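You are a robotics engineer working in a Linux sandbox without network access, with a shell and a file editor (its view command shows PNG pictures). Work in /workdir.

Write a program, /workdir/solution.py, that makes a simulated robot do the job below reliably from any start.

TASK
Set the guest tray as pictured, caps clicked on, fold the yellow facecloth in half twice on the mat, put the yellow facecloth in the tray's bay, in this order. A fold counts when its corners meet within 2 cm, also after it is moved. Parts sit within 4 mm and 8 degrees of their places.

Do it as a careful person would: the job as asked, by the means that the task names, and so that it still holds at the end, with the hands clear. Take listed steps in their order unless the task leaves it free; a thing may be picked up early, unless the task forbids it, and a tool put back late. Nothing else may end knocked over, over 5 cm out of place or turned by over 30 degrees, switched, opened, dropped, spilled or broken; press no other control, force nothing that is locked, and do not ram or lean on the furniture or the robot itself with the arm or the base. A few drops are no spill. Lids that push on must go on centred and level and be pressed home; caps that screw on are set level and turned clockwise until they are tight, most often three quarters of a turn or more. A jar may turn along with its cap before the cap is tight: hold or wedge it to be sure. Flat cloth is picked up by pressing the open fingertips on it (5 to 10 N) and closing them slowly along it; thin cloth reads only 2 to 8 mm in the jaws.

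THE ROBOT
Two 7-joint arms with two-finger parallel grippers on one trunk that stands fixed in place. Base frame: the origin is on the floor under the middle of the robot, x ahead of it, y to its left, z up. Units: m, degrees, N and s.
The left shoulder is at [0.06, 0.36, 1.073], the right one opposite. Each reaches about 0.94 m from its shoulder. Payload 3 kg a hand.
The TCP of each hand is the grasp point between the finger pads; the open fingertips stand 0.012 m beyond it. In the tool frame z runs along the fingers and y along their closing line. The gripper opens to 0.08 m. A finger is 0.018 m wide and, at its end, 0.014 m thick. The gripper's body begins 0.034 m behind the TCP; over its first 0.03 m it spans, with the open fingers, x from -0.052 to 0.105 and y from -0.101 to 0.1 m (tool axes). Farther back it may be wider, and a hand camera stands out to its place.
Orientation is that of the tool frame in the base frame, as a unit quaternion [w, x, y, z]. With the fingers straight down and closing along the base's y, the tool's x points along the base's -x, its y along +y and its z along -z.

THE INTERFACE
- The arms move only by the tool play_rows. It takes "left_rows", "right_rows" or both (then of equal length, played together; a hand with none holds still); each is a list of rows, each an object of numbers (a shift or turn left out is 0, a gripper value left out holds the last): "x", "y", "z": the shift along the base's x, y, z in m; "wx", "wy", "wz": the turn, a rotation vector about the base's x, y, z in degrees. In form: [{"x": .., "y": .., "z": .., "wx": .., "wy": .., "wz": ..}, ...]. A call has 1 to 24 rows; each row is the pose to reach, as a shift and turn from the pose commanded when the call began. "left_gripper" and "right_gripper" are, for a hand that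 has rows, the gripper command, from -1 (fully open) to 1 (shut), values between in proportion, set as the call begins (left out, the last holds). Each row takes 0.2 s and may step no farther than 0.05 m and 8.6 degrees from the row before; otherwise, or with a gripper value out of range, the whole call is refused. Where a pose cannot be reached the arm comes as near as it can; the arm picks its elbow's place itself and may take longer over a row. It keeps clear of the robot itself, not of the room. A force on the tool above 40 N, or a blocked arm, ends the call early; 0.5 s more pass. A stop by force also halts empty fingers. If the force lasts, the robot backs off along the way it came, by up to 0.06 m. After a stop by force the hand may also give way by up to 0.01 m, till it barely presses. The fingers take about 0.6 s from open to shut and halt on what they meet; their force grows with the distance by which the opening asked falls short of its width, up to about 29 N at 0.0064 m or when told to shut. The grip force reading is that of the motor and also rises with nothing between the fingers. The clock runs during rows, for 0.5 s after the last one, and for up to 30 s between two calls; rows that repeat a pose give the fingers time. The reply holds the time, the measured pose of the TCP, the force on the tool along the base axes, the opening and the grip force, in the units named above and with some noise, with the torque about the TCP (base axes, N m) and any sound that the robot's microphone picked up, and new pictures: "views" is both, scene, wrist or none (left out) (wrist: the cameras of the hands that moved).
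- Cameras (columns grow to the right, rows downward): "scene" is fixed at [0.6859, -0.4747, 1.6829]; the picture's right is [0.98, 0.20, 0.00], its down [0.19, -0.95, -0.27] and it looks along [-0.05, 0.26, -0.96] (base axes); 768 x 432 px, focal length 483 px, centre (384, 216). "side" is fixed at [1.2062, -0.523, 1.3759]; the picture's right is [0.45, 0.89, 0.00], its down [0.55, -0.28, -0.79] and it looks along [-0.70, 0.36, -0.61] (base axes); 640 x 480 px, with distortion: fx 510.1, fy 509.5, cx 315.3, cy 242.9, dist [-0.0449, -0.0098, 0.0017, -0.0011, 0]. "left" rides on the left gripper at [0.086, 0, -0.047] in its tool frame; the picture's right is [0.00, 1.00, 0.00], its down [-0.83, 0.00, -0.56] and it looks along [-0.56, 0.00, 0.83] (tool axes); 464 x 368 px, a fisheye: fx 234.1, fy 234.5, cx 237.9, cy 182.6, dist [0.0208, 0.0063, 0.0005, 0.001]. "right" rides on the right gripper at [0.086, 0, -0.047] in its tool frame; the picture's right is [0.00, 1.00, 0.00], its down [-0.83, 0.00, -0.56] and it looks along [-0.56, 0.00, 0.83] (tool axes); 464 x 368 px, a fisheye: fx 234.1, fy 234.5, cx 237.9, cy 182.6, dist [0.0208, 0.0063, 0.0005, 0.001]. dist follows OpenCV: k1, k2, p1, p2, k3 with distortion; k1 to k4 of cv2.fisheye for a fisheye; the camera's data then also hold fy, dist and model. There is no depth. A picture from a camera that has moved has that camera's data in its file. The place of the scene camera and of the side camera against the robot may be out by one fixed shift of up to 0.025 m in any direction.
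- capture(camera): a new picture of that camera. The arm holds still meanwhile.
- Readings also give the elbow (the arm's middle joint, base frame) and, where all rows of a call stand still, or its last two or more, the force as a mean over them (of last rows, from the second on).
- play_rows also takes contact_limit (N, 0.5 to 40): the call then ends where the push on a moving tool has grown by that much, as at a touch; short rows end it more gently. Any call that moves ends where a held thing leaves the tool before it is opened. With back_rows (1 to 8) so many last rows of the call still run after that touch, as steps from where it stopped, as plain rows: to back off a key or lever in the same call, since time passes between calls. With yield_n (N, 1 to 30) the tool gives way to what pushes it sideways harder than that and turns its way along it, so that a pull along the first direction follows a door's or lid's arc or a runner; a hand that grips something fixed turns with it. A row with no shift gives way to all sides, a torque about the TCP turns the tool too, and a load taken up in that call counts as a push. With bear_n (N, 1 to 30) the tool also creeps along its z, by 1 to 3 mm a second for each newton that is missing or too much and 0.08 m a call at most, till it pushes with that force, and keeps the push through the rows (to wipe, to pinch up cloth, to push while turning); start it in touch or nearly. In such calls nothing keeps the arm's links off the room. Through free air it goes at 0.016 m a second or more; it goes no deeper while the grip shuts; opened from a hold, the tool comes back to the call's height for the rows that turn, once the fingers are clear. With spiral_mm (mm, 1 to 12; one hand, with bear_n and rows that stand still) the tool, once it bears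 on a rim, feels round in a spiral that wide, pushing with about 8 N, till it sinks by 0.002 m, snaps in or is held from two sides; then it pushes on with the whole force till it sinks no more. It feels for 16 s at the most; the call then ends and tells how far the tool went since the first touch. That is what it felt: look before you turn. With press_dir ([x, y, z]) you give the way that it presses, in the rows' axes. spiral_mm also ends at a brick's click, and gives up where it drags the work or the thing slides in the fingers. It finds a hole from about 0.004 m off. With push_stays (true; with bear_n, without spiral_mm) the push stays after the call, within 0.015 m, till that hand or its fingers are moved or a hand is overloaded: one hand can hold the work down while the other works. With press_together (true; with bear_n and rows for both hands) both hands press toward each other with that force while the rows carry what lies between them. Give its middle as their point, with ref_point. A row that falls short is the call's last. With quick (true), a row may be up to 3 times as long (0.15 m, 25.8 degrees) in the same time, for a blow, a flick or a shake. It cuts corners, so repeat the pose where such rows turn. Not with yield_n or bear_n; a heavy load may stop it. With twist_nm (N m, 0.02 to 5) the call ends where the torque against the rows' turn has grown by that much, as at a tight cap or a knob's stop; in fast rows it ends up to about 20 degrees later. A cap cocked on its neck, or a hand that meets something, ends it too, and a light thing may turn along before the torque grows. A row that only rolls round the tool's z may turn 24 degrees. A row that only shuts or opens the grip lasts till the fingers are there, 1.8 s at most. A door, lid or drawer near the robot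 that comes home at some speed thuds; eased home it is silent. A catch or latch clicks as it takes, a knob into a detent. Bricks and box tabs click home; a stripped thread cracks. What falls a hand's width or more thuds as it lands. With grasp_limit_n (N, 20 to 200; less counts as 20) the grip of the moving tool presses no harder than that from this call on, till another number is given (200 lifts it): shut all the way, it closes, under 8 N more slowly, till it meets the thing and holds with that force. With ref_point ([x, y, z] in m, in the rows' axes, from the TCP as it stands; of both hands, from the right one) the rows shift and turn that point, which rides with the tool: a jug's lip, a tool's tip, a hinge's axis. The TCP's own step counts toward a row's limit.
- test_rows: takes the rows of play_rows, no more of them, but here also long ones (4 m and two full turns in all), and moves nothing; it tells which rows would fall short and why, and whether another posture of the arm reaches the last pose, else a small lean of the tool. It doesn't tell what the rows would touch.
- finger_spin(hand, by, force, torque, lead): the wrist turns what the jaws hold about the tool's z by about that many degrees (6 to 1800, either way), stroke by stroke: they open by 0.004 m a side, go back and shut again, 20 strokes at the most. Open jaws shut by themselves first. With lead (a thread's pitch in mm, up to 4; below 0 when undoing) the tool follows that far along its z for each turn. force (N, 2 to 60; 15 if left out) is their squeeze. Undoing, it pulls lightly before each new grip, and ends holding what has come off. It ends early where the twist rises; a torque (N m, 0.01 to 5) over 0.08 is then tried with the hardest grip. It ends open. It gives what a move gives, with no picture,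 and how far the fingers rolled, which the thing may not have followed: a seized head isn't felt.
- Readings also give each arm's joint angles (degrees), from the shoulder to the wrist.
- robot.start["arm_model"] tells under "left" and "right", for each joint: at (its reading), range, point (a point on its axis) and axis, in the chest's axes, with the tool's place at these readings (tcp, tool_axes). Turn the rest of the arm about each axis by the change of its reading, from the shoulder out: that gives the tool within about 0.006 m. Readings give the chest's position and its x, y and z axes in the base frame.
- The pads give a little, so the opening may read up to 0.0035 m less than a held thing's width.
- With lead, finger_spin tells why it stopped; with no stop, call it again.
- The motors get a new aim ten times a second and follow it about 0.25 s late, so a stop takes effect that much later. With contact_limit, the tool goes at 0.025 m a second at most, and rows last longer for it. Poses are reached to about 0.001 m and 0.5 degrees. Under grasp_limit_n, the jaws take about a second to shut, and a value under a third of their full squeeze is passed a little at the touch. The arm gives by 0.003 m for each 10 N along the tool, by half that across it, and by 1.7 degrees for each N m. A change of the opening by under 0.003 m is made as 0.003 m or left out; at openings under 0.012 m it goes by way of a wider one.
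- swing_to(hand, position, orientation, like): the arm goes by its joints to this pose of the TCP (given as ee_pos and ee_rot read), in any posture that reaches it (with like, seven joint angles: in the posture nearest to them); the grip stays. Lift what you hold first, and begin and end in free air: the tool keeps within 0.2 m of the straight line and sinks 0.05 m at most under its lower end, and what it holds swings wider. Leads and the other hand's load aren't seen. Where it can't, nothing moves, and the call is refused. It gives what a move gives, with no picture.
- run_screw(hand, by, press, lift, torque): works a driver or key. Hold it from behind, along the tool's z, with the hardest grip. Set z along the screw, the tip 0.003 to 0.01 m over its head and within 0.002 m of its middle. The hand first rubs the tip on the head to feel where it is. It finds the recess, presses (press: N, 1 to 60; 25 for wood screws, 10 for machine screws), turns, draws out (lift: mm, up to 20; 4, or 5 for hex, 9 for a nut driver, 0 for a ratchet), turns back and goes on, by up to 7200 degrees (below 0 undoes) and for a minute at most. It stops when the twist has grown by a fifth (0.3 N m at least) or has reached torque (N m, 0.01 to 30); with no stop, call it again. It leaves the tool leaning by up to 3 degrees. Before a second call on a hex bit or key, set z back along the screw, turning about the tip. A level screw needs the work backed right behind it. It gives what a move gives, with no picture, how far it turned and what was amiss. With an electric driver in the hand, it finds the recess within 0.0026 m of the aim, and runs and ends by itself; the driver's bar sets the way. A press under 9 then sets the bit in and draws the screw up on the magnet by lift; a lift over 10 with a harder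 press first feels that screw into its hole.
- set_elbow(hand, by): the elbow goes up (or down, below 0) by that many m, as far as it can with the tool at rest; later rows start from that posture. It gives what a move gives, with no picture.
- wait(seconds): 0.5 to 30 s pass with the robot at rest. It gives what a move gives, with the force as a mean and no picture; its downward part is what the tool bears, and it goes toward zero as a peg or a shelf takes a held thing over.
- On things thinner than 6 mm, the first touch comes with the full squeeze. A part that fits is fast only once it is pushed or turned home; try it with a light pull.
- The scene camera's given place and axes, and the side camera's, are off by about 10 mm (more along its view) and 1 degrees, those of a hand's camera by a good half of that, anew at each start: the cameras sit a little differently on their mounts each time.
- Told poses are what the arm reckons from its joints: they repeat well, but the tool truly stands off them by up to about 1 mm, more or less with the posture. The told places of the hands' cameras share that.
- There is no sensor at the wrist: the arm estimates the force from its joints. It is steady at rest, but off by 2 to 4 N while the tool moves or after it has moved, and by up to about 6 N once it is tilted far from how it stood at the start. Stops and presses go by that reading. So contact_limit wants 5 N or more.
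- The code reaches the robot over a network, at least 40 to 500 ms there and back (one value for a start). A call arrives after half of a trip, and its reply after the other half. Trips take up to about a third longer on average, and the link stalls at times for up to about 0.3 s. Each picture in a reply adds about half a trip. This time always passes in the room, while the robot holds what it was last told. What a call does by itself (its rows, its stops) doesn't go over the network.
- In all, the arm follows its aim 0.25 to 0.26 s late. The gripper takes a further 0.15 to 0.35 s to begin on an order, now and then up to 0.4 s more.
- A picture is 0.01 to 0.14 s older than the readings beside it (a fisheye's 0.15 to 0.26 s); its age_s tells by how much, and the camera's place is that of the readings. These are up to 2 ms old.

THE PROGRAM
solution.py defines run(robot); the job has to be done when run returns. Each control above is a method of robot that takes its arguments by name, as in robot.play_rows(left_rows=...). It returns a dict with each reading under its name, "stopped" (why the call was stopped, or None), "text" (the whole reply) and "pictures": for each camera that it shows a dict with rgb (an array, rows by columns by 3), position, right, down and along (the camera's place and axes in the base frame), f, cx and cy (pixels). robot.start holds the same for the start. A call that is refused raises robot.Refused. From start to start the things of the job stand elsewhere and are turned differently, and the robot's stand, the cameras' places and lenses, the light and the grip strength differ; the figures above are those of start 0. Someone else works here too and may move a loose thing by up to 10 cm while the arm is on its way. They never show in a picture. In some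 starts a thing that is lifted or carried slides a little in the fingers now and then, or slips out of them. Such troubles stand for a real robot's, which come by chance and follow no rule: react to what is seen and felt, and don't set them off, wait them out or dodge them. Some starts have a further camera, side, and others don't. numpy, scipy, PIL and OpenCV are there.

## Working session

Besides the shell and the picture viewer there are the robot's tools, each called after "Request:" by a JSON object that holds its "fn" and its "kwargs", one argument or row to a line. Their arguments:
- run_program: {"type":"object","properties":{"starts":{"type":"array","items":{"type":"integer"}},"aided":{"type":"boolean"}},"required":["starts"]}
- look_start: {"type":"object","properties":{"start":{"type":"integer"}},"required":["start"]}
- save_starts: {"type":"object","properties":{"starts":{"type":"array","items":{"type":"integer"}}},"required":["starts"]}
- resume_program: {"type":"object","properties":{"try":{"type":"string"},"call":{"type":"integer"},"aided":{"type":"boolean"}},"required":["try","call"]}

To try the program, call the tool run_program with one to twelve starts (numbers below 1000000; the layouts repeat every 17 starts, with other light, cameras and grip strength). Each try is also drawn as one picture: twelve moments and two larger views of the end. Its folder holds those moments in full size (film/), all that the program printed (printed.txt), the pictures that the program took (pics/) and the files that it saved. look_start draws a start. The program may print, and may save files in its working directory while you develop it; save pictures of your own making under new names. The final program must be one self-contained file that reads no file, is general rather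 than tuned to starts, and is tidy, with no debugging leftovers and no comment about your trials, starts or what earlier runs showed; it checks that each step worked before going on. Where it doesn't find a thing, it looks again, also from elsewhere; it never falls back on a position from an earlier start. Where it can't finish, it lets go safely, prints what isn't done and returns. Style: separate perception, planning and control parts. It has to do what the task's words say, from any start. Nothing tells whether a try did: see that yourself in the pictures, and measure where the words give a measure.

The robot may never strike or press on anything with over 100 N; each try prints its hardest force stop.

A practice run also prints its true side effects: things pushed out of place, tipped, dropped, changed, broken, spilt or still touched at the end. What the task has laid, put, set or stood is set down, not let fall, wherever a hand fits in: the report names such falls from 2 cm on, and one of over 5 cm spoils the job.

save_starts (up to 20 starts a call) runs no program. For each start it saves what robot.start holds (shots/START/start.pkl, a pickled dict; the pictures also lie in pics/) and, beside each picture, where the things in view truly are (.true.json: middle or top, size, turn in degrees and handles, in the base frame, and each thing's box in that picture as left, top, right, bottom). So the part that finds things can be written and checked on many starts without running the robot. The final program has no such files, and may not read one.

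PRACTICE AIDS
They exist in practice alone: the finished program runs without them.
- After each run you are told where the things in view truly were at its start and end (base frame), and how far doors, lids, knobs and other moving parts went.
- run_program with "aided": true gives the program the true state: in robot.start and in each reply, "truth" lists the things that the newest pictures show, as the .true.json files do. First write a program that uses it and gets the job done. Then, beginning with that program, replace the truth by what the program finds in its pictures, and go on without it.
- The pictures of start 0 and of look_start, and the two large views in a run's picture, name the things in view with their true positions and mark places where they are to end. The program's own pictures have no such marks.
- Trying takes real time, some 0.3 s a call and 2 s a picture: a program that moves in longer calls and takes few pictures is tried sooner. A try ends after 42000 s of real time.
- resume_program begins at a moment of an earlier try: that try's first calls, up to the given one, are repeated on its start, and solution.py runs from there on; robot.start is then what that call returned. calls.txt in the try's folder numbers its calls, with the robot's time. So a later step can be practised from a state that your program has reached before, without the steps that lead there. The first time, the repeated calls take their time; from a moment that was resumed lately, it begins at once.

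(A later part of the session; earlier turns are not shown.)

Request:
{"fn": "run_program", "kwargs": {
  "starts": [114,115,116,117,118,119,120,121,122,123,124,125]
}}

```text
start 114: the program ran to its end; ended at 3259 s after 1574 calls; force stops 1, the hardest at 40 N; side effects: none; picture: runs/048_start114/film.png
truly, at the start (base frame, m): soap dish middle [0.848, -0.473, 0.749], turned -42.0 degrees; soap rest middle [0.792, -0.531, 0.746], turned 59.0 degrees; guest soap middle [0.708, -0.455, 0.749], turned 44.0 degrees; cotton pot middle [0.795, -0.394, 0.763], turned -36.0 degrees; pot lid middle [0.654, -0.411, 0.749], turned -40.0 degrees; shampoo bottle middle [0.679, -0.277, 0.78], turned -71.0 degrees; lotion bottle middle [0.605, -0.356, 0.78], turned -52.0 degrees; shower gel bottle middle [0.738, -0.36, 0.78], turned -112.0 degrees; bath oil bottle middle [0.643, -0.227, 0.78], turned -51.0 degrees; bottle cap middle [0.73, -0.502, 0.748], turned 173.0 degrees; bottle cap middle [0.508, -0.288, 0.748], turned -154.0 degrees; bottle cap middle [0.604, -0.283, 0.748], turned -38.0 degrees; bottle cap middle [0.542, -0.322, 0.748], turned 73.0 degrees; yellow facecloth middle [0.553, -0.014, 0.765], its own corners [[0.454, -0.014, 0.753], [0.535, -0.028, 0.746], [0.646, -0.125, 0.749], [0.464, 0.011, 0.766]], 31% lying open; mat top [0.531, -0.056, 0.743], turned -45.0 degrees; tray's bay top [0.778, -0.19, 0.748], turned -45.0 degrees
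truly, at the end (base frame, m): soap dish middle [0.845, -0.308, 0.757], turned -45.0 degrees; soap rest middle [0.845, -0.308, 0.758], turned 135.0 degrees; guest soap middle [0.845, -0.308, 0.773], turned 135.0 degrees; cotton pot middle [0.904, -0.366, 0.771], turned -30.0 degrees; pot lid middle [0.904, -0.365, 0.796], turned -20.0 degrees; shampoo bottle middle [0.891, -0.226, 0.788], turned -71.0 degrees; lotion bottle middle [0.92, -0.255, 0.788], turned 38.0 degrees; shower gel bottle middle [0.949, -0.284, 0.788], turned -48.0 degrees; bath oil bottle middle [0.978, -0.312, 0.788], turned 12.0 degrees; bottle cap middle [0.891, -0.226, 0.825], turned -176.0 degrees; bottle cap middle [0.92, -0.255, 0.825], turned -138.0 degrees; bottle cap middle [0.949, -0.284, 0.825], turned -129.0 degrees; bottle cap middle [0.978, -0.312, 0.825], turned 179.0 degrees; yellow facecloth middle [0.785, -0.193, 0.761], its own corners [[0.782, -0.114, 0.772], [0.771, -0.107, 0.761], [0.773, -0.11, 0.756], [0.778, -0.109, 0.751]], 26% lying open; mat top [0.531, -0.056, 0.743], turned -45.0 degrees; tray's bay top [0.778, -0.186, 0.748], turned -45.0 degrees
The tray is set and the folded facecloth lies in its bay.

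start 115: the program ran to its end; ended at 857 s after 403 calls; force stops 0; side effects: none; picture: runs/048_start115/film.png
truly, at the start (base frame, m): soap dish middle [0.866, -0.468, 0.749], turned -54.0 degrees; soap rest middle [0.823, -0.522, 0.746], turned -49.0 degrees; guest soap middle [0.726, -0.448, 0.749], turned 145.0 degrees; cotton pot middle [0.792, -0.395, 0.763], turned -139.0 degrees; pot lid middle [0.701, -0.333, 0.749], turned 101.0 degrees; shampoo bottle middle [0.646, -0.25, 0.78], turned -51.0 degrees; lotion bottle middle [0.798, -0.616, 0.78], turned 112.0 degrees; shower gel bottle middle [0.571, -0.292, 0.78], turned -10.0 degrees; bath oil bottle middle [0.496, -0.298, 0.78], turned -167.0 degrees; bottle cap middle [0.563, -0.361, 0.748], turned 44.0 degrees; bottle cap middle [0.611, -0.336, 0.748], turned 144.0 degrees; bottle cap middle [0.65, -0.446, 0.748], turned -52.0 degrees; bottle cap middle [0.63, -0.386, 0.748], turned -73.0 degrees; yellow facecloth middle [0.51, -0.086, 0.766], its own corners [[0.41, -0.091, 0.757], [0.492, -0.101, 0.746], [0.613, -0.194, 0.757], [0.423, -0.063, 0.765]], 30% lying open; mat top [0.531, -0.056, 0.743], turned -45.0 degrees; tray's bay top [0.778, -0.19, 0.748], turned -45.0 degrees
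truly, at the end (base frame, m): soap dish middle [0.844, -0.309, 0.757], turned -44.0 degrees; soap rest middle [0.844, -0.309, 0.758], turned 136.0 degrees; guest soap middle [0.844, -0.31, 0.773], turned 135.0 degrees; cotton pot middle [0.903, -0.366, 0.771], turned -137.0 degrees; pot lid middle [0.903, -0.366, 0.796], turned 117.0 degrees; shampoo bottle middle [0.89, -0.227, 0.788], turned -36.0 degrees; lotion bottle middle [0.919, -0.255, 0.788], turned -144.0 degrees; shower gel bottle middle [0.948, -0.284, 0.788], turned 85.0 degrees; bath oil bottle middle [0.977, -0.312, 0.788], turned -90.0 degrees; bottle cap middle [0.89, -0.227, 0.825], turned 104.0 degrees; bottle cap middle [0.919, -0.255, 0.825], turned -172.0 degrees; bottle cap middle [0.948, -0.284, 0.825], turned 4.0 degrees; bottle cap middle [0.977, -0.312, 0.825], turned -13.0 degrees; yellow facecloth middle [0.786, -0.192, 0.761], its own corners [[0.785, -0.113, 0.768], [0.779, -0.11, 0.751], [0.778, -0.106, 0.757], [0.777, -0.102, 0.763]], 27% lying open; mat top [0.531, -0.056, 0.743], turned -45.0 degrees; tray's bay top [0.777, -0.186, 0.748], turned -44.0 degrees
The tray is set and the folded facecloth lies in its bay.

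start 116: the program ran to its end; ended at 3043 s after 1365 calls; force stops 1, the hardest at 40 N; side effects: none; picture: runs/048_start116/film.png
truly, at the start (base frame, m): soap dish middle [0.922, -0.179, 0.749], turned -9.0 degrees; soap rest middle [0.89, -0.277, 0.746], turned -49.0 degrees; guest soap middle [0.821, -0.259, 0.749], turned 91.0 degrees; cotton pot middle [0.833, -0.178, 0.763], turned -9.0 degrees; pot lid middle [0.757, -0.259, 0.749], turned -147.0 degrees; shampoo bottle middle [0.649, -0.161, 0.78], turned -6.0 degrees; lotion bottle middle [0.715, -0.164, 0.78], turned 2.0 degrees; shower gel bottle middle [0.769, -0.17, 0.78], turned 2.0 degrees; bath oil bottle middle [0.601, -0.212, 0.78], turned 106.0 degrees; bottle cap middle [0.688, -0.308, 0.748], turned 108.0 degrees; bottle cap middle [0.69, -0.264, 0.748], turned 153.0 degrees; bottle cap middle [0.621, -0.265, 0.748], turned -63.0 degrees; bottle cap middle [0.682, -0.211, 0.748], turned 14.0 degrees; yellow facecloth middle [0.401, -0.152, 0.766], its own corners [[0.332, -0.226, 0.757], [0.399, -0.176, 0.746], [0.544, -0.165, 0.759], [0.323, -0.193, 0.761]], 29% lying open; mat top [0.415, -0.114, 0.743], turned 0.0 degrees; tray's bay top [0.685, -0.034, 0.748], turned 0.0 degrees
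truly, at the end (base frame, m): soap dish middle [0.817, -0.073, 0.757], turned 0.0 degrees; soap rest middle [0.818, -0.072, 0.758], turned 0.0 degrees; guest soap middle [0.817, -0.074, 0.773], turned -180.0 degrees; cotton pot middle [0.9, -0.073, 0.771], turned 36.0 degrees; pot lid middle [0.9, -0.072, 0.796], turned -118.0 degrees; shampoo bottle middle [0.792, 0.016, 0.788], turned 39.0 degrees; lotion bottle middle [0.833, 0.017, 0.788], turned -43.0 degrees; shower gel bottle middle [0.874, 0.017, 0.788], turned -43.0 degrees; bath oil bottle middle [0.914, 0.018, 0.788], turned 46.0 degrees; bottle cap middle [0.792, 0.016, 0.825], turned 93.0 degrees; bottle cap middle [0.833, 0.017, 0.825], turned 137.0 degrees; bottle cap middle [0.874, 0.017, 0.825], turned -93.0 degrees; bottle cap middle [0.914, 0.018, 0.825], turned -16.0 degrees; yellow facecloth middle [0.692, -0.031, 0.763], its own corners [[0.636, 0.026, 0.773], [0.627, 0.02, 0.754], [0.626, 0.02, 0.76], [0.622, 0.019, 0.77]], 25% lying open; mat top [0.415, -0.114, 0.743], turned 0.0 degrees; tray's bay top [0.683, -0.034, 0.748], turned 0.0 degrees
The tray is set and the folded facecloth lies in its bay.

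start 117: the program ran to its end; ended at 1163 s after 551 calls; force stops 1, the hardest at 115 N; side effects: none; picture: runs/048_start117/film.png
truly, at the start (base frame, m): soap dish middle [0.937, -0.234, 0.749], turned 6.0 degrees; soap rest middle [0.907, -0.311, 0.746], turned -4.0 degrees; guest soap middle [0.824, -0.327, 0.749], turned 63.0 degrees; cotton pot middle [0.824, -0.213, 0.763], turned -9.0 degrees; pot lid middle [0.752, -0.321, 0.749], turned 153.0 degrees; shampoo bottle middle [0.542, -0.351, 0.78], turned -165.0 degrees; lotion bottle middle [0.708, -0.247, 0.78], turned 25.0 degrees; shower gel bottle middle [0.761, -0.247, 0.78], turned 3.0 degrees; bath oil bottle middle [0.594, -0.205, 0.78], turned -2.0 degrees; bottle cap middle [0.596, -0.331, 0.748], turned -6.0 degrees; bottle cap middle [0.646, -0.333, 0.748], turned -37.0 degrees; bottle cap middle [0.607, -0.285, 0.748], turned -3.0 degrees; bottle cap middle [0.653, -0.273, 0.748], turned -102.0 degrees; yellow facecloth middle [0.428, -0.187, 0.766], its own corners [[0.373, -0.27, 0.756], [0.431, -0.212, 0.746], [0.574, -0.168, 0.754], [0.359, -0.246, 0.769]], 30% lying open; mat top [0.415, -0.164, 0.743], turned 0.0 degrees; tray's bay top [0.685, -0.084, 0.748], turned 0.0 degrees
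truly, at the end (base frame, m): soap dish middle [0.816, -0.124, 0.757], turned 0.0 degrees; soap rest middle [0.817, -0.125, 0.758], turned 0.0 degrees; guest soap middle [0.814, -0.125, 0.773], turned -1.0 degrees; cotton pot middle [0.898, -0.125, 0.771], turned 20.0 degrees; pot lid middle [0.898, -0.125, 0.796], turned -163.0 degrees; shampoo bottle middle [0.792, -0.034, 0.788], turned -121.0 degrees; lotion bottle middle [0.833, -0.035, 0.788], turned -19.0 degrees; shower gel bottle middle [0.873, -0.035, 0.788], turned -57.0 degrees; bath oil bottle middle [0.914, -0.034, 0.788], turned -61.0 degrees; bottle cap middle [0.792, -0.034, 0.825], turned -22.0 degrees; bottle cap middle [0.833, -0.035, 0.825], turned -81.0 degrees; bottle cap middle [0.873, -0.035, 0.825], turned -34.0 degrees; bottle cap middle [0.914, -0.034, 0.825], turned -135.0 degrees; yellow facecloth middle [0.692, -0.081, 0.761], its own corners [[0.628, -0.024, 0.756], [0.623, -0.026, 0.761], [0.637, -0.024, 0.769], [0.632, -0.023, 0.751]], 26% lying open; mat top [0.415, -0.164, 0.743], turned 0.0 degrees; tray's bay top [0.682, -0.084, 0.748], turned 0.0 degrees
The tray is set and the folded facecloth lies in its bay.

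start 118: the program ran to its end; ended at 1532 s after 737 calls; force stops 0; side effects: none; picture: runs/048_start118/film.png
truly, at the start (base frame, m): soap dish middle [0.841, -0.445, 0.749], turned -54.0 degrees; soap rest middle [0.773, -0.48, 0.746], turned -47.0 degrees; guest soap middle [0.714, -0.427, 0.749], turned 39.0 degrees; cotton pot middle [0.764, -0.367, 0.763], turned -56.0 degrees; pot lid middle [0.657, -0.335, 0.749], turned 127.0 degrees; shampoo bottle middle [0.665, -0.256, 0.78], turned -45.0 degrees; lotion bottle middle [0.714, -0.294, 0.78], turned -48.0 degrees; shower gel bottle middle [0.734, -0.539, 0.78], turned 77.0 degrees; bath oil bottle middle [0.599, -0.228, 0.78], turned -58.0 degrees; bottle cap middle [0.651, -0.409, 0.748], turned 38.0 degrees; bottle cap middle [0.607, -0.296, 0.748], turned 146.0 degrees; bottle cap middle [0.574, -0.341, 0.748], turned -127.0 degrees; bottle cap middle [0.447, -0.237, 0.748], turned -4.0 degrees; yellow facecloth middle [0.501, -0.046, 0.766], its own corners [[0.402, -0.074, 0.755], [0.486, -0.066, 0.746], [0.622, -0.131, 0.768], [0.41, -0.041, 0.766]], 30% lying open; mat top [0.531, -0.056, 0.743], turned -45.0 degrees; tray's bay top [0.778, -0.19, 0.748], turned -45.0 degrees
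truly, at the end (base frame, m): soap dish middle [0.844, -0.31, 0.757], turned -45.0 degrees; soap rest middle [0.843, -0.31, 0.758], turned -46.0 degrees; guest soap middle [0.845, -0.311, 0.773], turned -45.0 degrees; cotton pot middle [0.902, -0.368, 0.771], turned -56.0 degrees; pot lid middle [0.903, -0.367, 0.796], turned 142.0 degrees; shampoo bottle middle [0.89, -0.229, 0.788], turned 17.0 degrees; lotion bottle middle [0.919, -0.257, 0.788], turned 42.0 degrees; shower gel bottle middle [0.948, -0.287, 0.788], turned -176.0 degrees; bath oil bottle middle [0.975, -0.314, 0.788], turned 17.0 degrees; bottle cap middle [0.89, -0.229, 0.825], turned 115.0 degrees; bottle cap middle [0.919, -0.257, 0.825], turned -109.0 degrees; bottle cap middle [0.948, -0.287, 0.825], turned -66.0 degrees; bottle cap middle [0.448, -0.239, 0.748], turned -6.0 degrees; yellow facecloth middle [0.787, -0.193, 0.761], its own corners [[0.784, -0.114, 0.773], [0.783, -0.108, 0.751], [0.78, -0.107, 0.758], [0.775, -0.106, 0.763]], 27% lying open; mat top [0.531, -0.056, 0.743], turned -45.0 degrees; tray's bay top [0.776, -0.188, 0.748], turned -45.0 degrees
Not done: put the orange cap in its place.

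start 119: the program ran to its end; ended at 1549 s after 688 calls; force stops 0; side effects: none; picture: runs/048_start119/film.png
truly, at the start (base frame, m): soap dish middle [0.908, -0.235, 0.749], turned -1.0 degrees; soap rest middle [0.868, -0.304, 0.746], turned 9.0 degrees; guest soap middle [0.785, -0.288, 0.749], turned 75.0 degrees; cotton pot middle [0.824, -0.214, 0.763], turned -2.0 degrees; pot lid middle [0.716, -0.33, 0.749], turned -91.0 degrees; shampoo bottle middle [0.661, -0.209, 0.78], turned 4.0 degrees; lotion bottle middle [0.709, -0.258, 0.78], turned 7.0 degrees; shower gel bottle middle [0.71, -0.208, 0.78], turned 11.0 degrees; bath oil bottle middle [0.597, -0.219, 0.78], turned -13.0 degrees; bottle cap middle [0.565, -0.337, 0.748], turned 169.0 degrees; bottle cap middle [0.66, -0.311, 0.748], turned 43.0 degrees; bottle cap middle [0.614, -0.274, 0.748], turned -103.0 degrees; bottle cap middle [0.665, -0.265, 0.748], turned 0.0 degrees; yellow facecloth middle [0.431, -0.164, 0.771], its own corners [[0.386, -0.255, 0.753], [0.436, -0.189, 0.746], [0.484, -0.079, 0.812], [0.371, -0.232, 0.766]], 22% lying open; mat top [0.415, -0.164, 0.743], turned 0.0 degrees; tray's bay top [0.685, -0.084, 0.748], turned 0.0 degrees
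truly, at the end (base frame, m): soap dish middle [0.815, -0.124, 0.757], turned 0.0 degrees; soap rest middle [0.814, -0.125, 0.758], turned -179.0 degrees; guest soap middle [0.814, -0.125, 0.773], turned 179.0 degrees; cotton pot middle [0.898, -0.123, 0.771], turned 59.0 degrees; pot lid middle [0.898, -0.123, 0.796], turned -46.0 degrees; shampoo bottle middle [0.791, -0.035, 0.788], turned 78.0 degrees; lotion bottle middle [0.832, -0.034, 0.788], turned -52.0 degrees; shower gel bottle middle [0.873, -0.034, 0.788], turned -50.0 degrees; bath oil bottle middle [0.913, -0.034, 0.788], turned -71.0 degrees; bottle cap middle [0.791, -0.035, 0.825], turned 157.0 degrees; bottle cap middle [0.832, -0.034, 0.825], turned -48.0 degrees; bottle cap middle [0.873, -0.034, 0.825], turned -136.0 degrees; bottle cap middle [0.913, -0.034, 0.825], turned -30.0 degrees; yellow facecloth middle [0.691, -0.082, 0.761], its own corners [[0.617, -0.034, 0.763], [0.621, -0.036, 0.757], [0.623, -0.026, 0.751], [0.634, -0.031, 0.776]], 27% lying open; mat top [0.415, -0.164, 0.743], turned 0.0 degrees; tray's bay top [0.682, -0.084, 0.748], turned 0.0 degrees
The tray is set and the folded facecloth lies in its bay.

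start 120: the program ran to its end; ended at 1144 s after 460 calls; force stops 0; side effects: none; picture: runs/048_start120/film.png
truly, at the start (base frame, m): soap dish middle [0.916, -0.172, 0.749], turned -9.0 degrees; soap rest middle [0.934, -0.256, 0.746], turned -64.0 degrees; guest soap middle [0.855, -0.261, 0.749], turned 109.0 degrees; cotton pot middle [0.837, -0.192, 0.763], turned 2.0 degrees; pot lid middle [0.76, -0.238, 0.749], turned 2.0 degrees; shampoo bottle middle [0.662, -0.165, 0.78], turned 179.0 degrees; lotion bottle middle [0.717, -0.167, 0.78], turned 4.0 degrees; shower gel bottle middle [0.766, -0.16, 0.78], turned -1.0 degrees; bath oil bottle middle [0.61, -0.183, 0.78], turned -10.0 degrees; bottle cap middle [0.611, -0.236, 0.748], turned -6.0 degrees; bottle cap middle [0.612, -0.289, 0.748], turned 44.0 degrees; bottle cap middle [0.661, -0.263, 0.748], turned 104.0 degrees; bottle cap middle [0.676, -0.216, 0.748], turned -1.0 degrees; yellow facecloth middle [0.384, -0.094, 0.77], its own corners [[0.31, -0.173, 0.752], [0.38, -0.127, 0.746], [0.474, -0.008, 0.764], [0.31, -0.131, 0.767]], 23% lying open; mat top [0.415, -0.114, 0.743], turned 0.0 degrees; tray's bay top [0.685, -0.034, 0.748], turned 0.0 degrees
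truly, at the end (base frame, m): soap dish middle [0.815, -0.075, 0.757], turned 0.0 degrees; soap rest middle [0.815, -0.075, 0.758], turned 0.0 degrees; guest soap middle [0.815, -0.075, 0.773], turned -180.0 degrees; cotton pot middle [0.898, -0.074, 0.771], turned 16.0 degrees; pot lid middle [0.898, -0.073, 0.796], turned 34.0 degrees; shampoo bottle middle [0.79, 0.016, 0.788], turned -134.0 degrees; lotion bottle middle [0.831, 0.016, 0.788], turned -41.0 degrees; shower gel bottle middle [0.872, 0.016, 0.788], turned -63.0 degrees; bath oil bottle middle [0.913, 0.016, 0.788], turned -69.0 degrees; bottle cap middle [0.79, 0.016, 0.825], turned 43.0 degrees; bottle cap middle [0.831, 0.016, 0.825], turned 148.0 degrees; bottle cap middle [0.872, 0.016, 0.825], turned 72.0 degrees; bottle cap middle [0.913, 0.016, 0.825], turned -29.0 degrees; yellow facecloth middle [0.688, -0.031, 0.761], its own corners [[0.613, 0.019, 0.751], [0.629, 0.017, 0.769], [0.614, 0.011, 0.762], [0.619, 0.011, 0.757]], 26% lying open; mat top [0.415, -0.114, 0.743], turned 0.0 degrees; tray's bay top [0.681, -0.036, 0.748], turned 0.0 degrees
The tray is set and the folded facecloth lies in its bay.

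start 121: the program ran to its end; ended at 864 s after 418 calls; force stops 0; side effects: none; picture: runs/048_start121/film.png
truly, at the start (base frame, m): soap dish middle [0.933, -0.212, 0.749], turned 1.0 degrees; soap rest middle [0.923, -0.331, 0.746], turned 133.0 degrees; guest soap middle [0.846, -0.291, 0.749], turned 87.0 degrees; cotton pot middle [0.83, -0.217, 0.763], turned -48.0 degrees; pot lid middle [0.756, -0.333, 0.749], turned 65.0 degrees; shampoo bottle middle [0.698, -0.212, 0.78], turned -1.0 degrees; lotion bottle middle [0.731, -0.265, 0.78], turned 115.0 degrees; shower gel bottle middle [0.746, -0.214, 0.78], turned -3.0 degrees; bath oil bottle middle [0.61, -0.211, 0.78], turned 8.0 degrees; bottle cap middle [0.602, -0.348, 0.748], turned 26.0 degrees; bottle cap middle [0.696, -0.342, 0.748], turned -13.0 degrees; bottle cap middle [0.63, -0.276, 0.748], turned 36.0 degrees; bottle cap middle [0.682, -0.286, 0.748], turned 125.0 degrees; yellow facecloth middle [0.457, -0.126, 0.766], its own corners [[0.394, -0.201, 0.753], [0.457, -0.144, 0.746], [0.599, -0.134, 0.766], [0.376, -0.173, 0.761]], 31% lying open; mat top [0.415, -0.164, 0.743], turned 0.0 degrees; tray's bay top [0.685, -0.084, 0.748], turned 0.0 degrees
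truly, at the end (base frame, m): soap dish middle [0.817, -0.127, 0.757], turned 0.0 degrees; soap rest middle [0.816, -0.127, 0.758], turned -180.0 degrees; guest soap middle [0.814, -0.128, 0.773], turned 179.0 degrees; cotton pot middle [0.899, -0.126, 0.771], turned -16.0 degrees; pot lid middle [0.899, -0.127, 0.796], turned 109.0 degrees; shampoo bottle middle [0.792, -0.037, 0.788], turned 89.0 degrees; lotion bottle middle [0.833, -0.037, 0.788], turned 55.0 degrees; shower gel bottle middle [0.873, -0.037, 0.788], turned -63.0 degrees; bath oil bottle middle [0.914, -0.036, 0.788], turned -55.0 degrees; bottle cap middle [0.792, -0.037, 0.825], turned 119.0 degrees; bottle cap middle [0.833, -0.037, 0.825], turned -28.0 degrees; bottle cap middle [0.873, -0.037, 0.825], turned 40.0 degrees; bottle cap middle [0.914, -0.036, 0.825], turned 107.0 degrees; yellow facecloth middle [0.696, -0.086, 0.762], its own corners [[0.632, -0.041, 0.751], [0.626, -0.049, 0.754], [0.618, -0.035, 0.759], [0.632, -0.033, 0.767]], 27% lying open; mat top [0.415, -0.164, 0.743], turned 0.0 degrees; tray's bay top [0.683, -0.087, 0.748], turned 0.0 degrees
The tray is set and the folded facecloth lies in its bay.

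start 122: the program ran to its end; ended at 2255 s after 1077 calls; force stops 0; side effects: none; picture: runs/048_start122/film.png
truly, at the start (base frame, m): soap dish middle [0.785, -0.522, 0.749], turned -44.0 degrees; soap rest middle [0.737, -0.594, 0.746], turned -69.0 degrees; guest soap middle [0.668, -0.521, 0.749], turned -111.0 degrees; cotton pot middle [0.701, -0.444, 0.763], turned -42.0 degrees; pot lid middle [0.615, -0.469, 0.749], turned -46.0 degrees; shampoo bottle middle [0.57, -0.332, 0.78], turned -26.0 degrees; lotion bottle middle [0.578, -0.514, 0.78], turned 15.0 degrees; shower gel bottle middle [0.625, -0.381, 0.78], turned 12.0 degrees; bath oil bottle middle [0.543, -0.278, 0.78], turned 112.0 degrees; bottle cap middle [0.546, -0.464, 0.748], turned 38.0 degrees; bottle cap middle [0.556, -0.409, 0.748], turned 10.0 degrees; bottle cap middle [0.523, -0.371, 0.748], turned 15.0 degrees; bottle cap middle [0.453, -0.363, 0.748], turned -175.0 degrees; yellow facecloth middle [0.491, -0.085, 0.767], its own corners [[0.397, -0.123, 0.752], [0.478, -0.105, 0.746], [0.609, -0.163, 0.757], [0.404, -0.081, 0.766]], 29% lying open; mat top [0.46, -0.126, 0.743], turned -45.0 degrees; tray's bay top [0.708, -0.26, 0.748], turned -45.0 degrees
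truly, at the end (base frame, m): soap dish middle [0.774, -0.379, 0.757], turned -46.0 degrees; soap rest middle [0.774, -0.38, 0.758], turned -45.0 degrees; guest soap middle [0.773, -0.379, 0.773], turned -45.0 degrees; cotton pot middle [0.834, -0.437, 0.771], turned -28.0 degrees; pot lid middle [0.834, -0.436, 0.796], turned -17.0 degrees; shampoo bottle middle [0.82, -0.297, 0.788], turned -38.0 degrees; lotion bottle middle [0.849, -0.326, 0.788], turned 120.0 degrees; shower gel bottle middle [0.878, -0.354, 0.788], turned 102.0 degrees; bath oil bottle middle [0.907, -0.382, 0.788], turned -174.0 degrees; bottle cap middle [0.82, -0.297, 0.825], turned 117.0 degrees; bottle cap middle [0.849, -0.326, 0.825], turned 118.0 degrees; bottle cap middle [0.878, -0.354, 0.825], turned 75.0 degrees; bottle cap middle [0.907, -0.382, 0.825], turned -115.0 degrees; yellow facecloth middle [0.719, -0.261, 0.761], its own corners [[0.723, -0.176, 0.751], [0.707, -0.179, 0.755], [0.707, -0.169, 0.76], [0.713, -0.181, 0.77]], 26% lying open; mat top [0.46, -0.126, 0.743], turned -45.0 degrees; tray's bay top [0.706, -0.257, 0.748], turned -44.0 degrees
The tray is set and the folded facecloth lies in its bay.

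start 123: the program ran to its end; ended at 1001 s after 512 calls; force stops 0; side effects: none; picture: runs/048_start123/film.png
truly, at the start (base frame, m): soap dish middle [0.915, -0.174, 0.749], turned 0.0 degrees; soap rest middle [0.908, -0.259, 0.746], turned 119.0 degrees; guest soap middle [0.837, -0.248, 0.749], turned 80.0 degrees; cotton pot middle [0.768, -0.168, 0.763], turned 1.0 degrees; pot lid middle [0.737, -0.237, 0.749], turned 9.0 degrees; shampoo bottle middle [0.645, -0.156, 0.78], turned 2.0 degrees; lotion bottle middle [0.572, -0.298, 0.78], turned 113.0 degrees; shower gel bottle middle [0.604, -0.216, 0.78], turned -120.0 degrees; bath oil bottle middle [0.582, -0.156, 0.78], turned -2.0 degrees; bottle cap middle [0.698, -0.166, 0.748], turned 46.0 degrees; bottle cap middle [0.668, -0.249, 0.748], turned -61.0 degrees; bottle cap middle [0.757, -0.306, 0.748], turned 89.0 degrees; bottle cap middle [0.713, -0.296, 0.748], turned 23.0 degrees; yellow facecloth middle [0.404, -0.079, 0.766], its own corners [[0.369, -0.172, 0.752], [0.412, -0.103, 0.746], [0.541, -0.04, 0.76], [0.342, -0.142, 0.765]], 29% lying open; mat top [0.415, -0.114, 0.743], turned 0.0 degrees; tray's bay top [0.685, -0.034, 0.748], turned 0.0 degrees
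truly, at the end (base frame, m): soap dish middle [0.815, -0.076, 0.757], turned 0.0 degrees; soap rest middle [0.814, -0.077, 0.758], turned -180.0 degrees; guest soap middle [0.815, -0.076, 0.773], turned 180.0 degrees; cotton pot middle [0.898, -0.075, 0.771], turned 29.0 degrees; pot lid middle [0.898, -0.074, 0.796], turned 36.0 degrees; shampoo bottle middle [0.792, 0.015, 0.788], turned 47.0 degrees; lotion bottle middle [0.833, 0.014, 0.788], turned 68.0 degrees; shower gel bottle middle [0.873, 0.015, 0.788], turned -178.0 degrees; bath oil bottle middle [0.913, 0.015, 0.788], turned -62.0 degrees; bottle cap middle [0.792, 0.015, 0.825], turned 120.0 degrees; bottle cap middle [0.833, 0.014, 0.825], turned -75.0 degrees; bottle cap middle [0.873, 0.015, 0.825], turned -13.0 degrees; bottle cap middle [0.913, 0.015, 0.825], turned 9.0 degrees; yellow facecloth middle [0.693, -0.031, 0.761], its own corners [[0.629, 0.021, 0.752], [0.626, 0.02, 0.758], [0.622, 0.023, 0.765], [0.634, 0.022, 0.77]], 26% lying open; mat top [0.415, -0.114, 0.743], turned 0.0 degrees; tray's bay top [0.683, -0.036, 0.748], turned 0.0 degrees
The tray is set and the folded facecloth lies in its bay.

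start 124: the program ran to its end; ended at 1663 s after 823 calls; force stops 1, the hardest at 62 N; side effects: none; picture: runs/048_start124/film.png
truly, at the start (base frame, m): soap dish middle [0.928, -0.237, 0.749], turned -3.0 degrees; soap rest middle [0.92, -0.325, 0.746], turned 112.0 degrees; guest soap middle [0.816, -0.331, 0.749], turned -179.0 degrees; cotton pot middle [0.828, -0.22, 0.763], turned 13.0 degrees; pot lid middle [0.749, -0.285, 0.749], turned -1.0 degrees; shampoo bottle middle [0.607, -0.262, 0.78], turned 10.0 degrees; lotion bottle middle [0.689, -0.276, 0.78], turned -13.0 degrees; shower gel bottle middle [0.701, -0.213, 0.78], turned -26.0 degrees; bath oil bottle middle [0.61, -0.33, 0.78], turned -73.0 degrees; bottle cap middle [0.736, -0.353, 0.748], turned -131.0 degrees; bottle cap middle [0.667, -0.353, 0.748], turned 30.0 degrees; bottle cap middle [0.626, -0.204, 0.748], turned 24.0 degrees; bottle cap middle [0.816, -0.281, 0.748], turned -102.0 degrees; yellow facecloth middle [0.401, -0.178, 0.767], its own corners [[0.374, -0.273, 0.752], [0.408, -0.199, 0.746], [0.527, -0.147, 0.783], [0.346, -0.246, 0.758]], 28% lying open; mat top [0.415, -0.164, 0.743], turned 0.0 degrees; tray's bay top [0.685, -0.084, 0.748], turned 0.0 degrees
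truly, at the end (base frame, m): soap dish middle [0.816, -0.122, 0.757], turned 0.0 degrees; soap rest middle [0.816, -0.122, 0.758], turned -180.0 degrees; guest soap middle [0.815, -0.123, 0.773], turned -179.0 degrees; cotton pot middle [0.898, -0.122, 0.771], turned -91.0 degrees; pot lid middle [0.898, -0.122, 0.796], turned 32.0 degrees; shampoo bottle middle [0.79, -0.033, 0.788], turned 40.0 degrees; lotion bottle middle [0.831, -0.033, 0.788], turned 163.0 degrees; shower gel bottle middle [0.872, -0.032, 0.788], turned -32.0 degrees; bath oil bottle middle [0.912, -0.031, 0.788], turned -44.0 degrees; bottle cap middle [0.79, -0.033, 0.825], turned -175.0 degrees; bottle cap middle [0.831, -0.033, 0.825], turned -14.0 degrees; bottle cap middle [0.872, -0.032, 0.825], turned -28.0 degrees; bottle cap middle [0.912, -0.031, 0.825], turned -90.0 degrees; yellow facecloth middle [0.685, -0.083, 0.762], its own corners [[0.617, -0.031, 0.762], [0.626, -0.032, 0.769], [0.616, -0.029, 0.751], [0.621, -0.035, 0.757]], 26% lying open; mat top [0.415, -0.164, 0.743], turned 0.0 degrees; tray's bay top [0.682, -0.084, 0.748], turned 0.0 degrees
The tray is set and the folded facecloth lies in its bay.

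start 125: the program ran to its end; ended at 1921 s after 856 calls; force stops 2, the hardest at 40 N; side effects: none; picture: runs/048_start125/film.png
truly, at the start (base frame, m): soap dish middle [0.778, -0.537, 0.749], turned -50.0 degrees; soap rest middle [0.718, -0.573, 0.746], turned -50.0 degrees; guest soap middle [0.639, -0.544, 0.749], turned -153.0 degrees; cotton pot middle [0.639, -0.454, 0.763], turned -47.0 degrees; pot lid middle [0.578, -0.481, 0.749], turned -44.0 degrees; shampoo bottle middle [0.569, -0.298, 0.78], turned -43.0 degrees; lotion bottle middle [0.495, -0.389, 0.78], turned 110.0 degrees; shower gel bottle middle [0.717, -0.461, 0.78], turned 113.0 degrees; bath oil bottle middle [0.611, -0.343, 0.78], turned -127.0 degrees; bottle cap middle [0.412, -0.349, 0.748], turned -36.0 degrees; bottle cap middle [0.555, -0.433, 0.748], turned 37.0 degrees; bottle cap middle [0.544, -0.349, 0.748], turned -26.0 degrees; bottle cap middle [0.673, -0.413, 0.748], turned 31.0 degrees; yellow facecloth middle [0.51, -0.127, 0.768], its own corners [[0.41, -0.138, 0.753], [0.494, -0.141, 0.746], [0.622, -0.227, 0.767], [0.418, -0.107, 0.77]], 30% lying open; mat top [0.46, -0.126, 0.743], turned -45.0 degrees; tray's bay top [0.708, -0.26, 0.748], turned -45.0 degrees
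truly, at the end (base frame, m): soap dish middle [0.774, -0.381, 0.757], turned -45.0 degrees; soap rest middle [0.773, -0.381, 0.758], turned -45.0 degrees; guest soap middle [0.774, -0.38, 0.773], turned 135.0 degrees; cotton pot middle [0.833, -0.439, 0.771], turned -29.0 degrees; pot lid middle [0.833, -0.438, 0.796], turned -16.0 degrees; shampoo bottle middle [0.82, -0.3, 0.788], turned -57.0 degrees; lotion bottle middle [0.849, -0.328, 0.788], turned -160.0 degrees; shower gel bottle middle [0.878, -0.357, 0.788], turned -143.0 degrees; bath oil bottle middle [0.907, -0.385, 0.788], turned -38.0 degrees; bottle cap middle [0.82, -0.3, 0.825], turned 27.0 degrees; bottle cap middle [0.849, -0.328, 0.825], turned 172.0 degrees; bottle cap middle [0.878, -0.357, 0.825], turned 34.0 degrees; bottle cap middle [0.907, -0.385, 0.825], turned 120.0 degrees; yellow facecloth middle [0.713, -0.261, 0.761], its own corners [[0.692, -0.177, 0.762], [0.698, -0.175, 0.758], [0.704, -0.177, 0.751], [0.705, -0.182, 0.77]], 27% lying open; mat top [0.46, -0.126, 0.743], turned -45.0 degrees; tray's bay top [0.707, -0.259, 0.748], turned -45.0 degrees
The tray is set and the folded facecloth lies in its bay.
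```

```bash
cd /workdir; for s in 117 124 118; do awk 'NF>4' runs/048_start$s/calls.txt | head; ls runs/048_start$s; ls runs/048_start$s/pics | wc -l; done; ls runs/048_start117/pics | head -6; cat runs/048_start117/pics/$(ls runs/048_start117/pics | grep json | sed -n 8p) | head -c 700; echo; awk '{d=$2-p; p=$2; printf "%s%s%.1f ", (NR%10==0? "\n"$1": ":""), ($4=="play_rows"?"":substr($4,1,1)), d}' runs/048_start117/calls.txt | tail -28
```

```text
calls.txt
film
film.png
pics
printed.txt
solution.py
212
calls.txt
film
film.png
pics
printed.txt
solution.py
280
calls.txt
film
film.png
pics
printed.txt
solution.py
444
000_left.json
000_left.png
000_right.json
000_right.png
000_scene.json
000_scene.png
{"position": [0.4915, -0.378, 0.913], "right": [-0.831, 0.5562, 0.0039], "down": [0.4624, 0.687, 0.5606], "along": [0.3091, 0.4677, -0.8281], "f": 234.1, "cx": 237.9, "cy": 182.6, "fy": 234.5, "dist": [0.0208, 0.0063, 0.0005, 0.001], "model": "fisheye", "age_s": 0.184}
280: 2.1 1.6 1.2 2.7 c0.1 3.2 c0.2 3.9 2.3 0.8 
290: 3.3 c0.1 2.4 1.9 1.2 2.6 c0.2 3.8 c0.1 3.9 
300: 2.2 0.9 4.1 c0.2 2.2 2.2 2.4 1.2 2.6 c0.2 
310: 3.1 2.7 2.0 0.8 1.2 14.4 1.3 2.8 1.4 2.9 
320: 2.7 c0.1 1.2 c0.1 3.3 2.8 c0.2 t0.4 3.4 0.8 
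330: 1.3 3.0 1.5 1.4 1.4 0.8 6.5 0.8 1.4 2.7 
340: 1.4 1.4 0.8 3.8 0.9 3.5 4.8 2.0 1.7 4.7 
350: c0.1 t0.6 3.3 3.2 1.8 1.3 3.1 1.4 1.4 1.5 
360: 6.4 0.8 1.9 2.7 1.4 0.8 3.1 0.8 3.8 1.4 
370: 1.8 0.8 0.8 4.8 s3.7 4.1 c0.2 t0.5 3.3 1.4 
380: 2.8 1.4 1.5 4.2 4.2 s1.4 3.3 c0.1 t0.5 3.2 
390: 3.4 1.8 1.2 3.1 1.4 1.4 1.7 0.8 3.3 0.8 
400: 3.6 1.0 2.2 3.9 2.0 1.6 1.7 3.6 s1.5 2.4 
410: c0.2 t0.5 2.2 s1.6 3.5 1.8 1.2 4.0 1.4 1.4 
420: 1.5 0.8 2.6 0.8 4.9 1.5 1.7 3.8 2.8 1.6 
430: 1.6 3.6 2.5 c0.1 t0.5 2.6 3.5 1.8 1.2 3.1 
440: 1.4 1.4 0.9 3.6 0.9 2.9 1.0 2.2 3.8 2.0 
450: 1.6 1.7 3.6 2.6 c0.1 t0.5 2.2 3.5 1.6 1.2 
460: 3.2 1.4 0.8 2.3 0.8 2.8 1.1 1.7 3.8 2.0 
470: 1.7 1.6 3.7 2.4 c0.1 t0.5 t0.3 2.4 4.3 1.8 
480: 1.6 2.0 1.4 7.1 0.8 4.0 3.4 1.7 1.6 3.8 
490: 4.7 c0.1 3.0 c0.2 3.2 c0.1 4.7 1.4 1.7 1.4 
500: 2.0 1.2 3.2 2.9 c0.1 1.2 s2.7 4.7 c0.1 3.3 
510: c0.1 t0.4 2.4 0.8 1.4 2.3 1.4 2.7 1.4 0.8 
520: 4.3 2.2 1.6 2.9 2.8 c0.1 3.2 c0.2 t0.3 4.5 
530: 4.4 0.9 1.2 2.6 1.5 3.2 1.4 0.8 4.4 4.3 
540: 2.4 1.4 3.1 2.8 c0.2 1.7 c0.1 3.6 c0.2 1.0 
550: 1.4 
```

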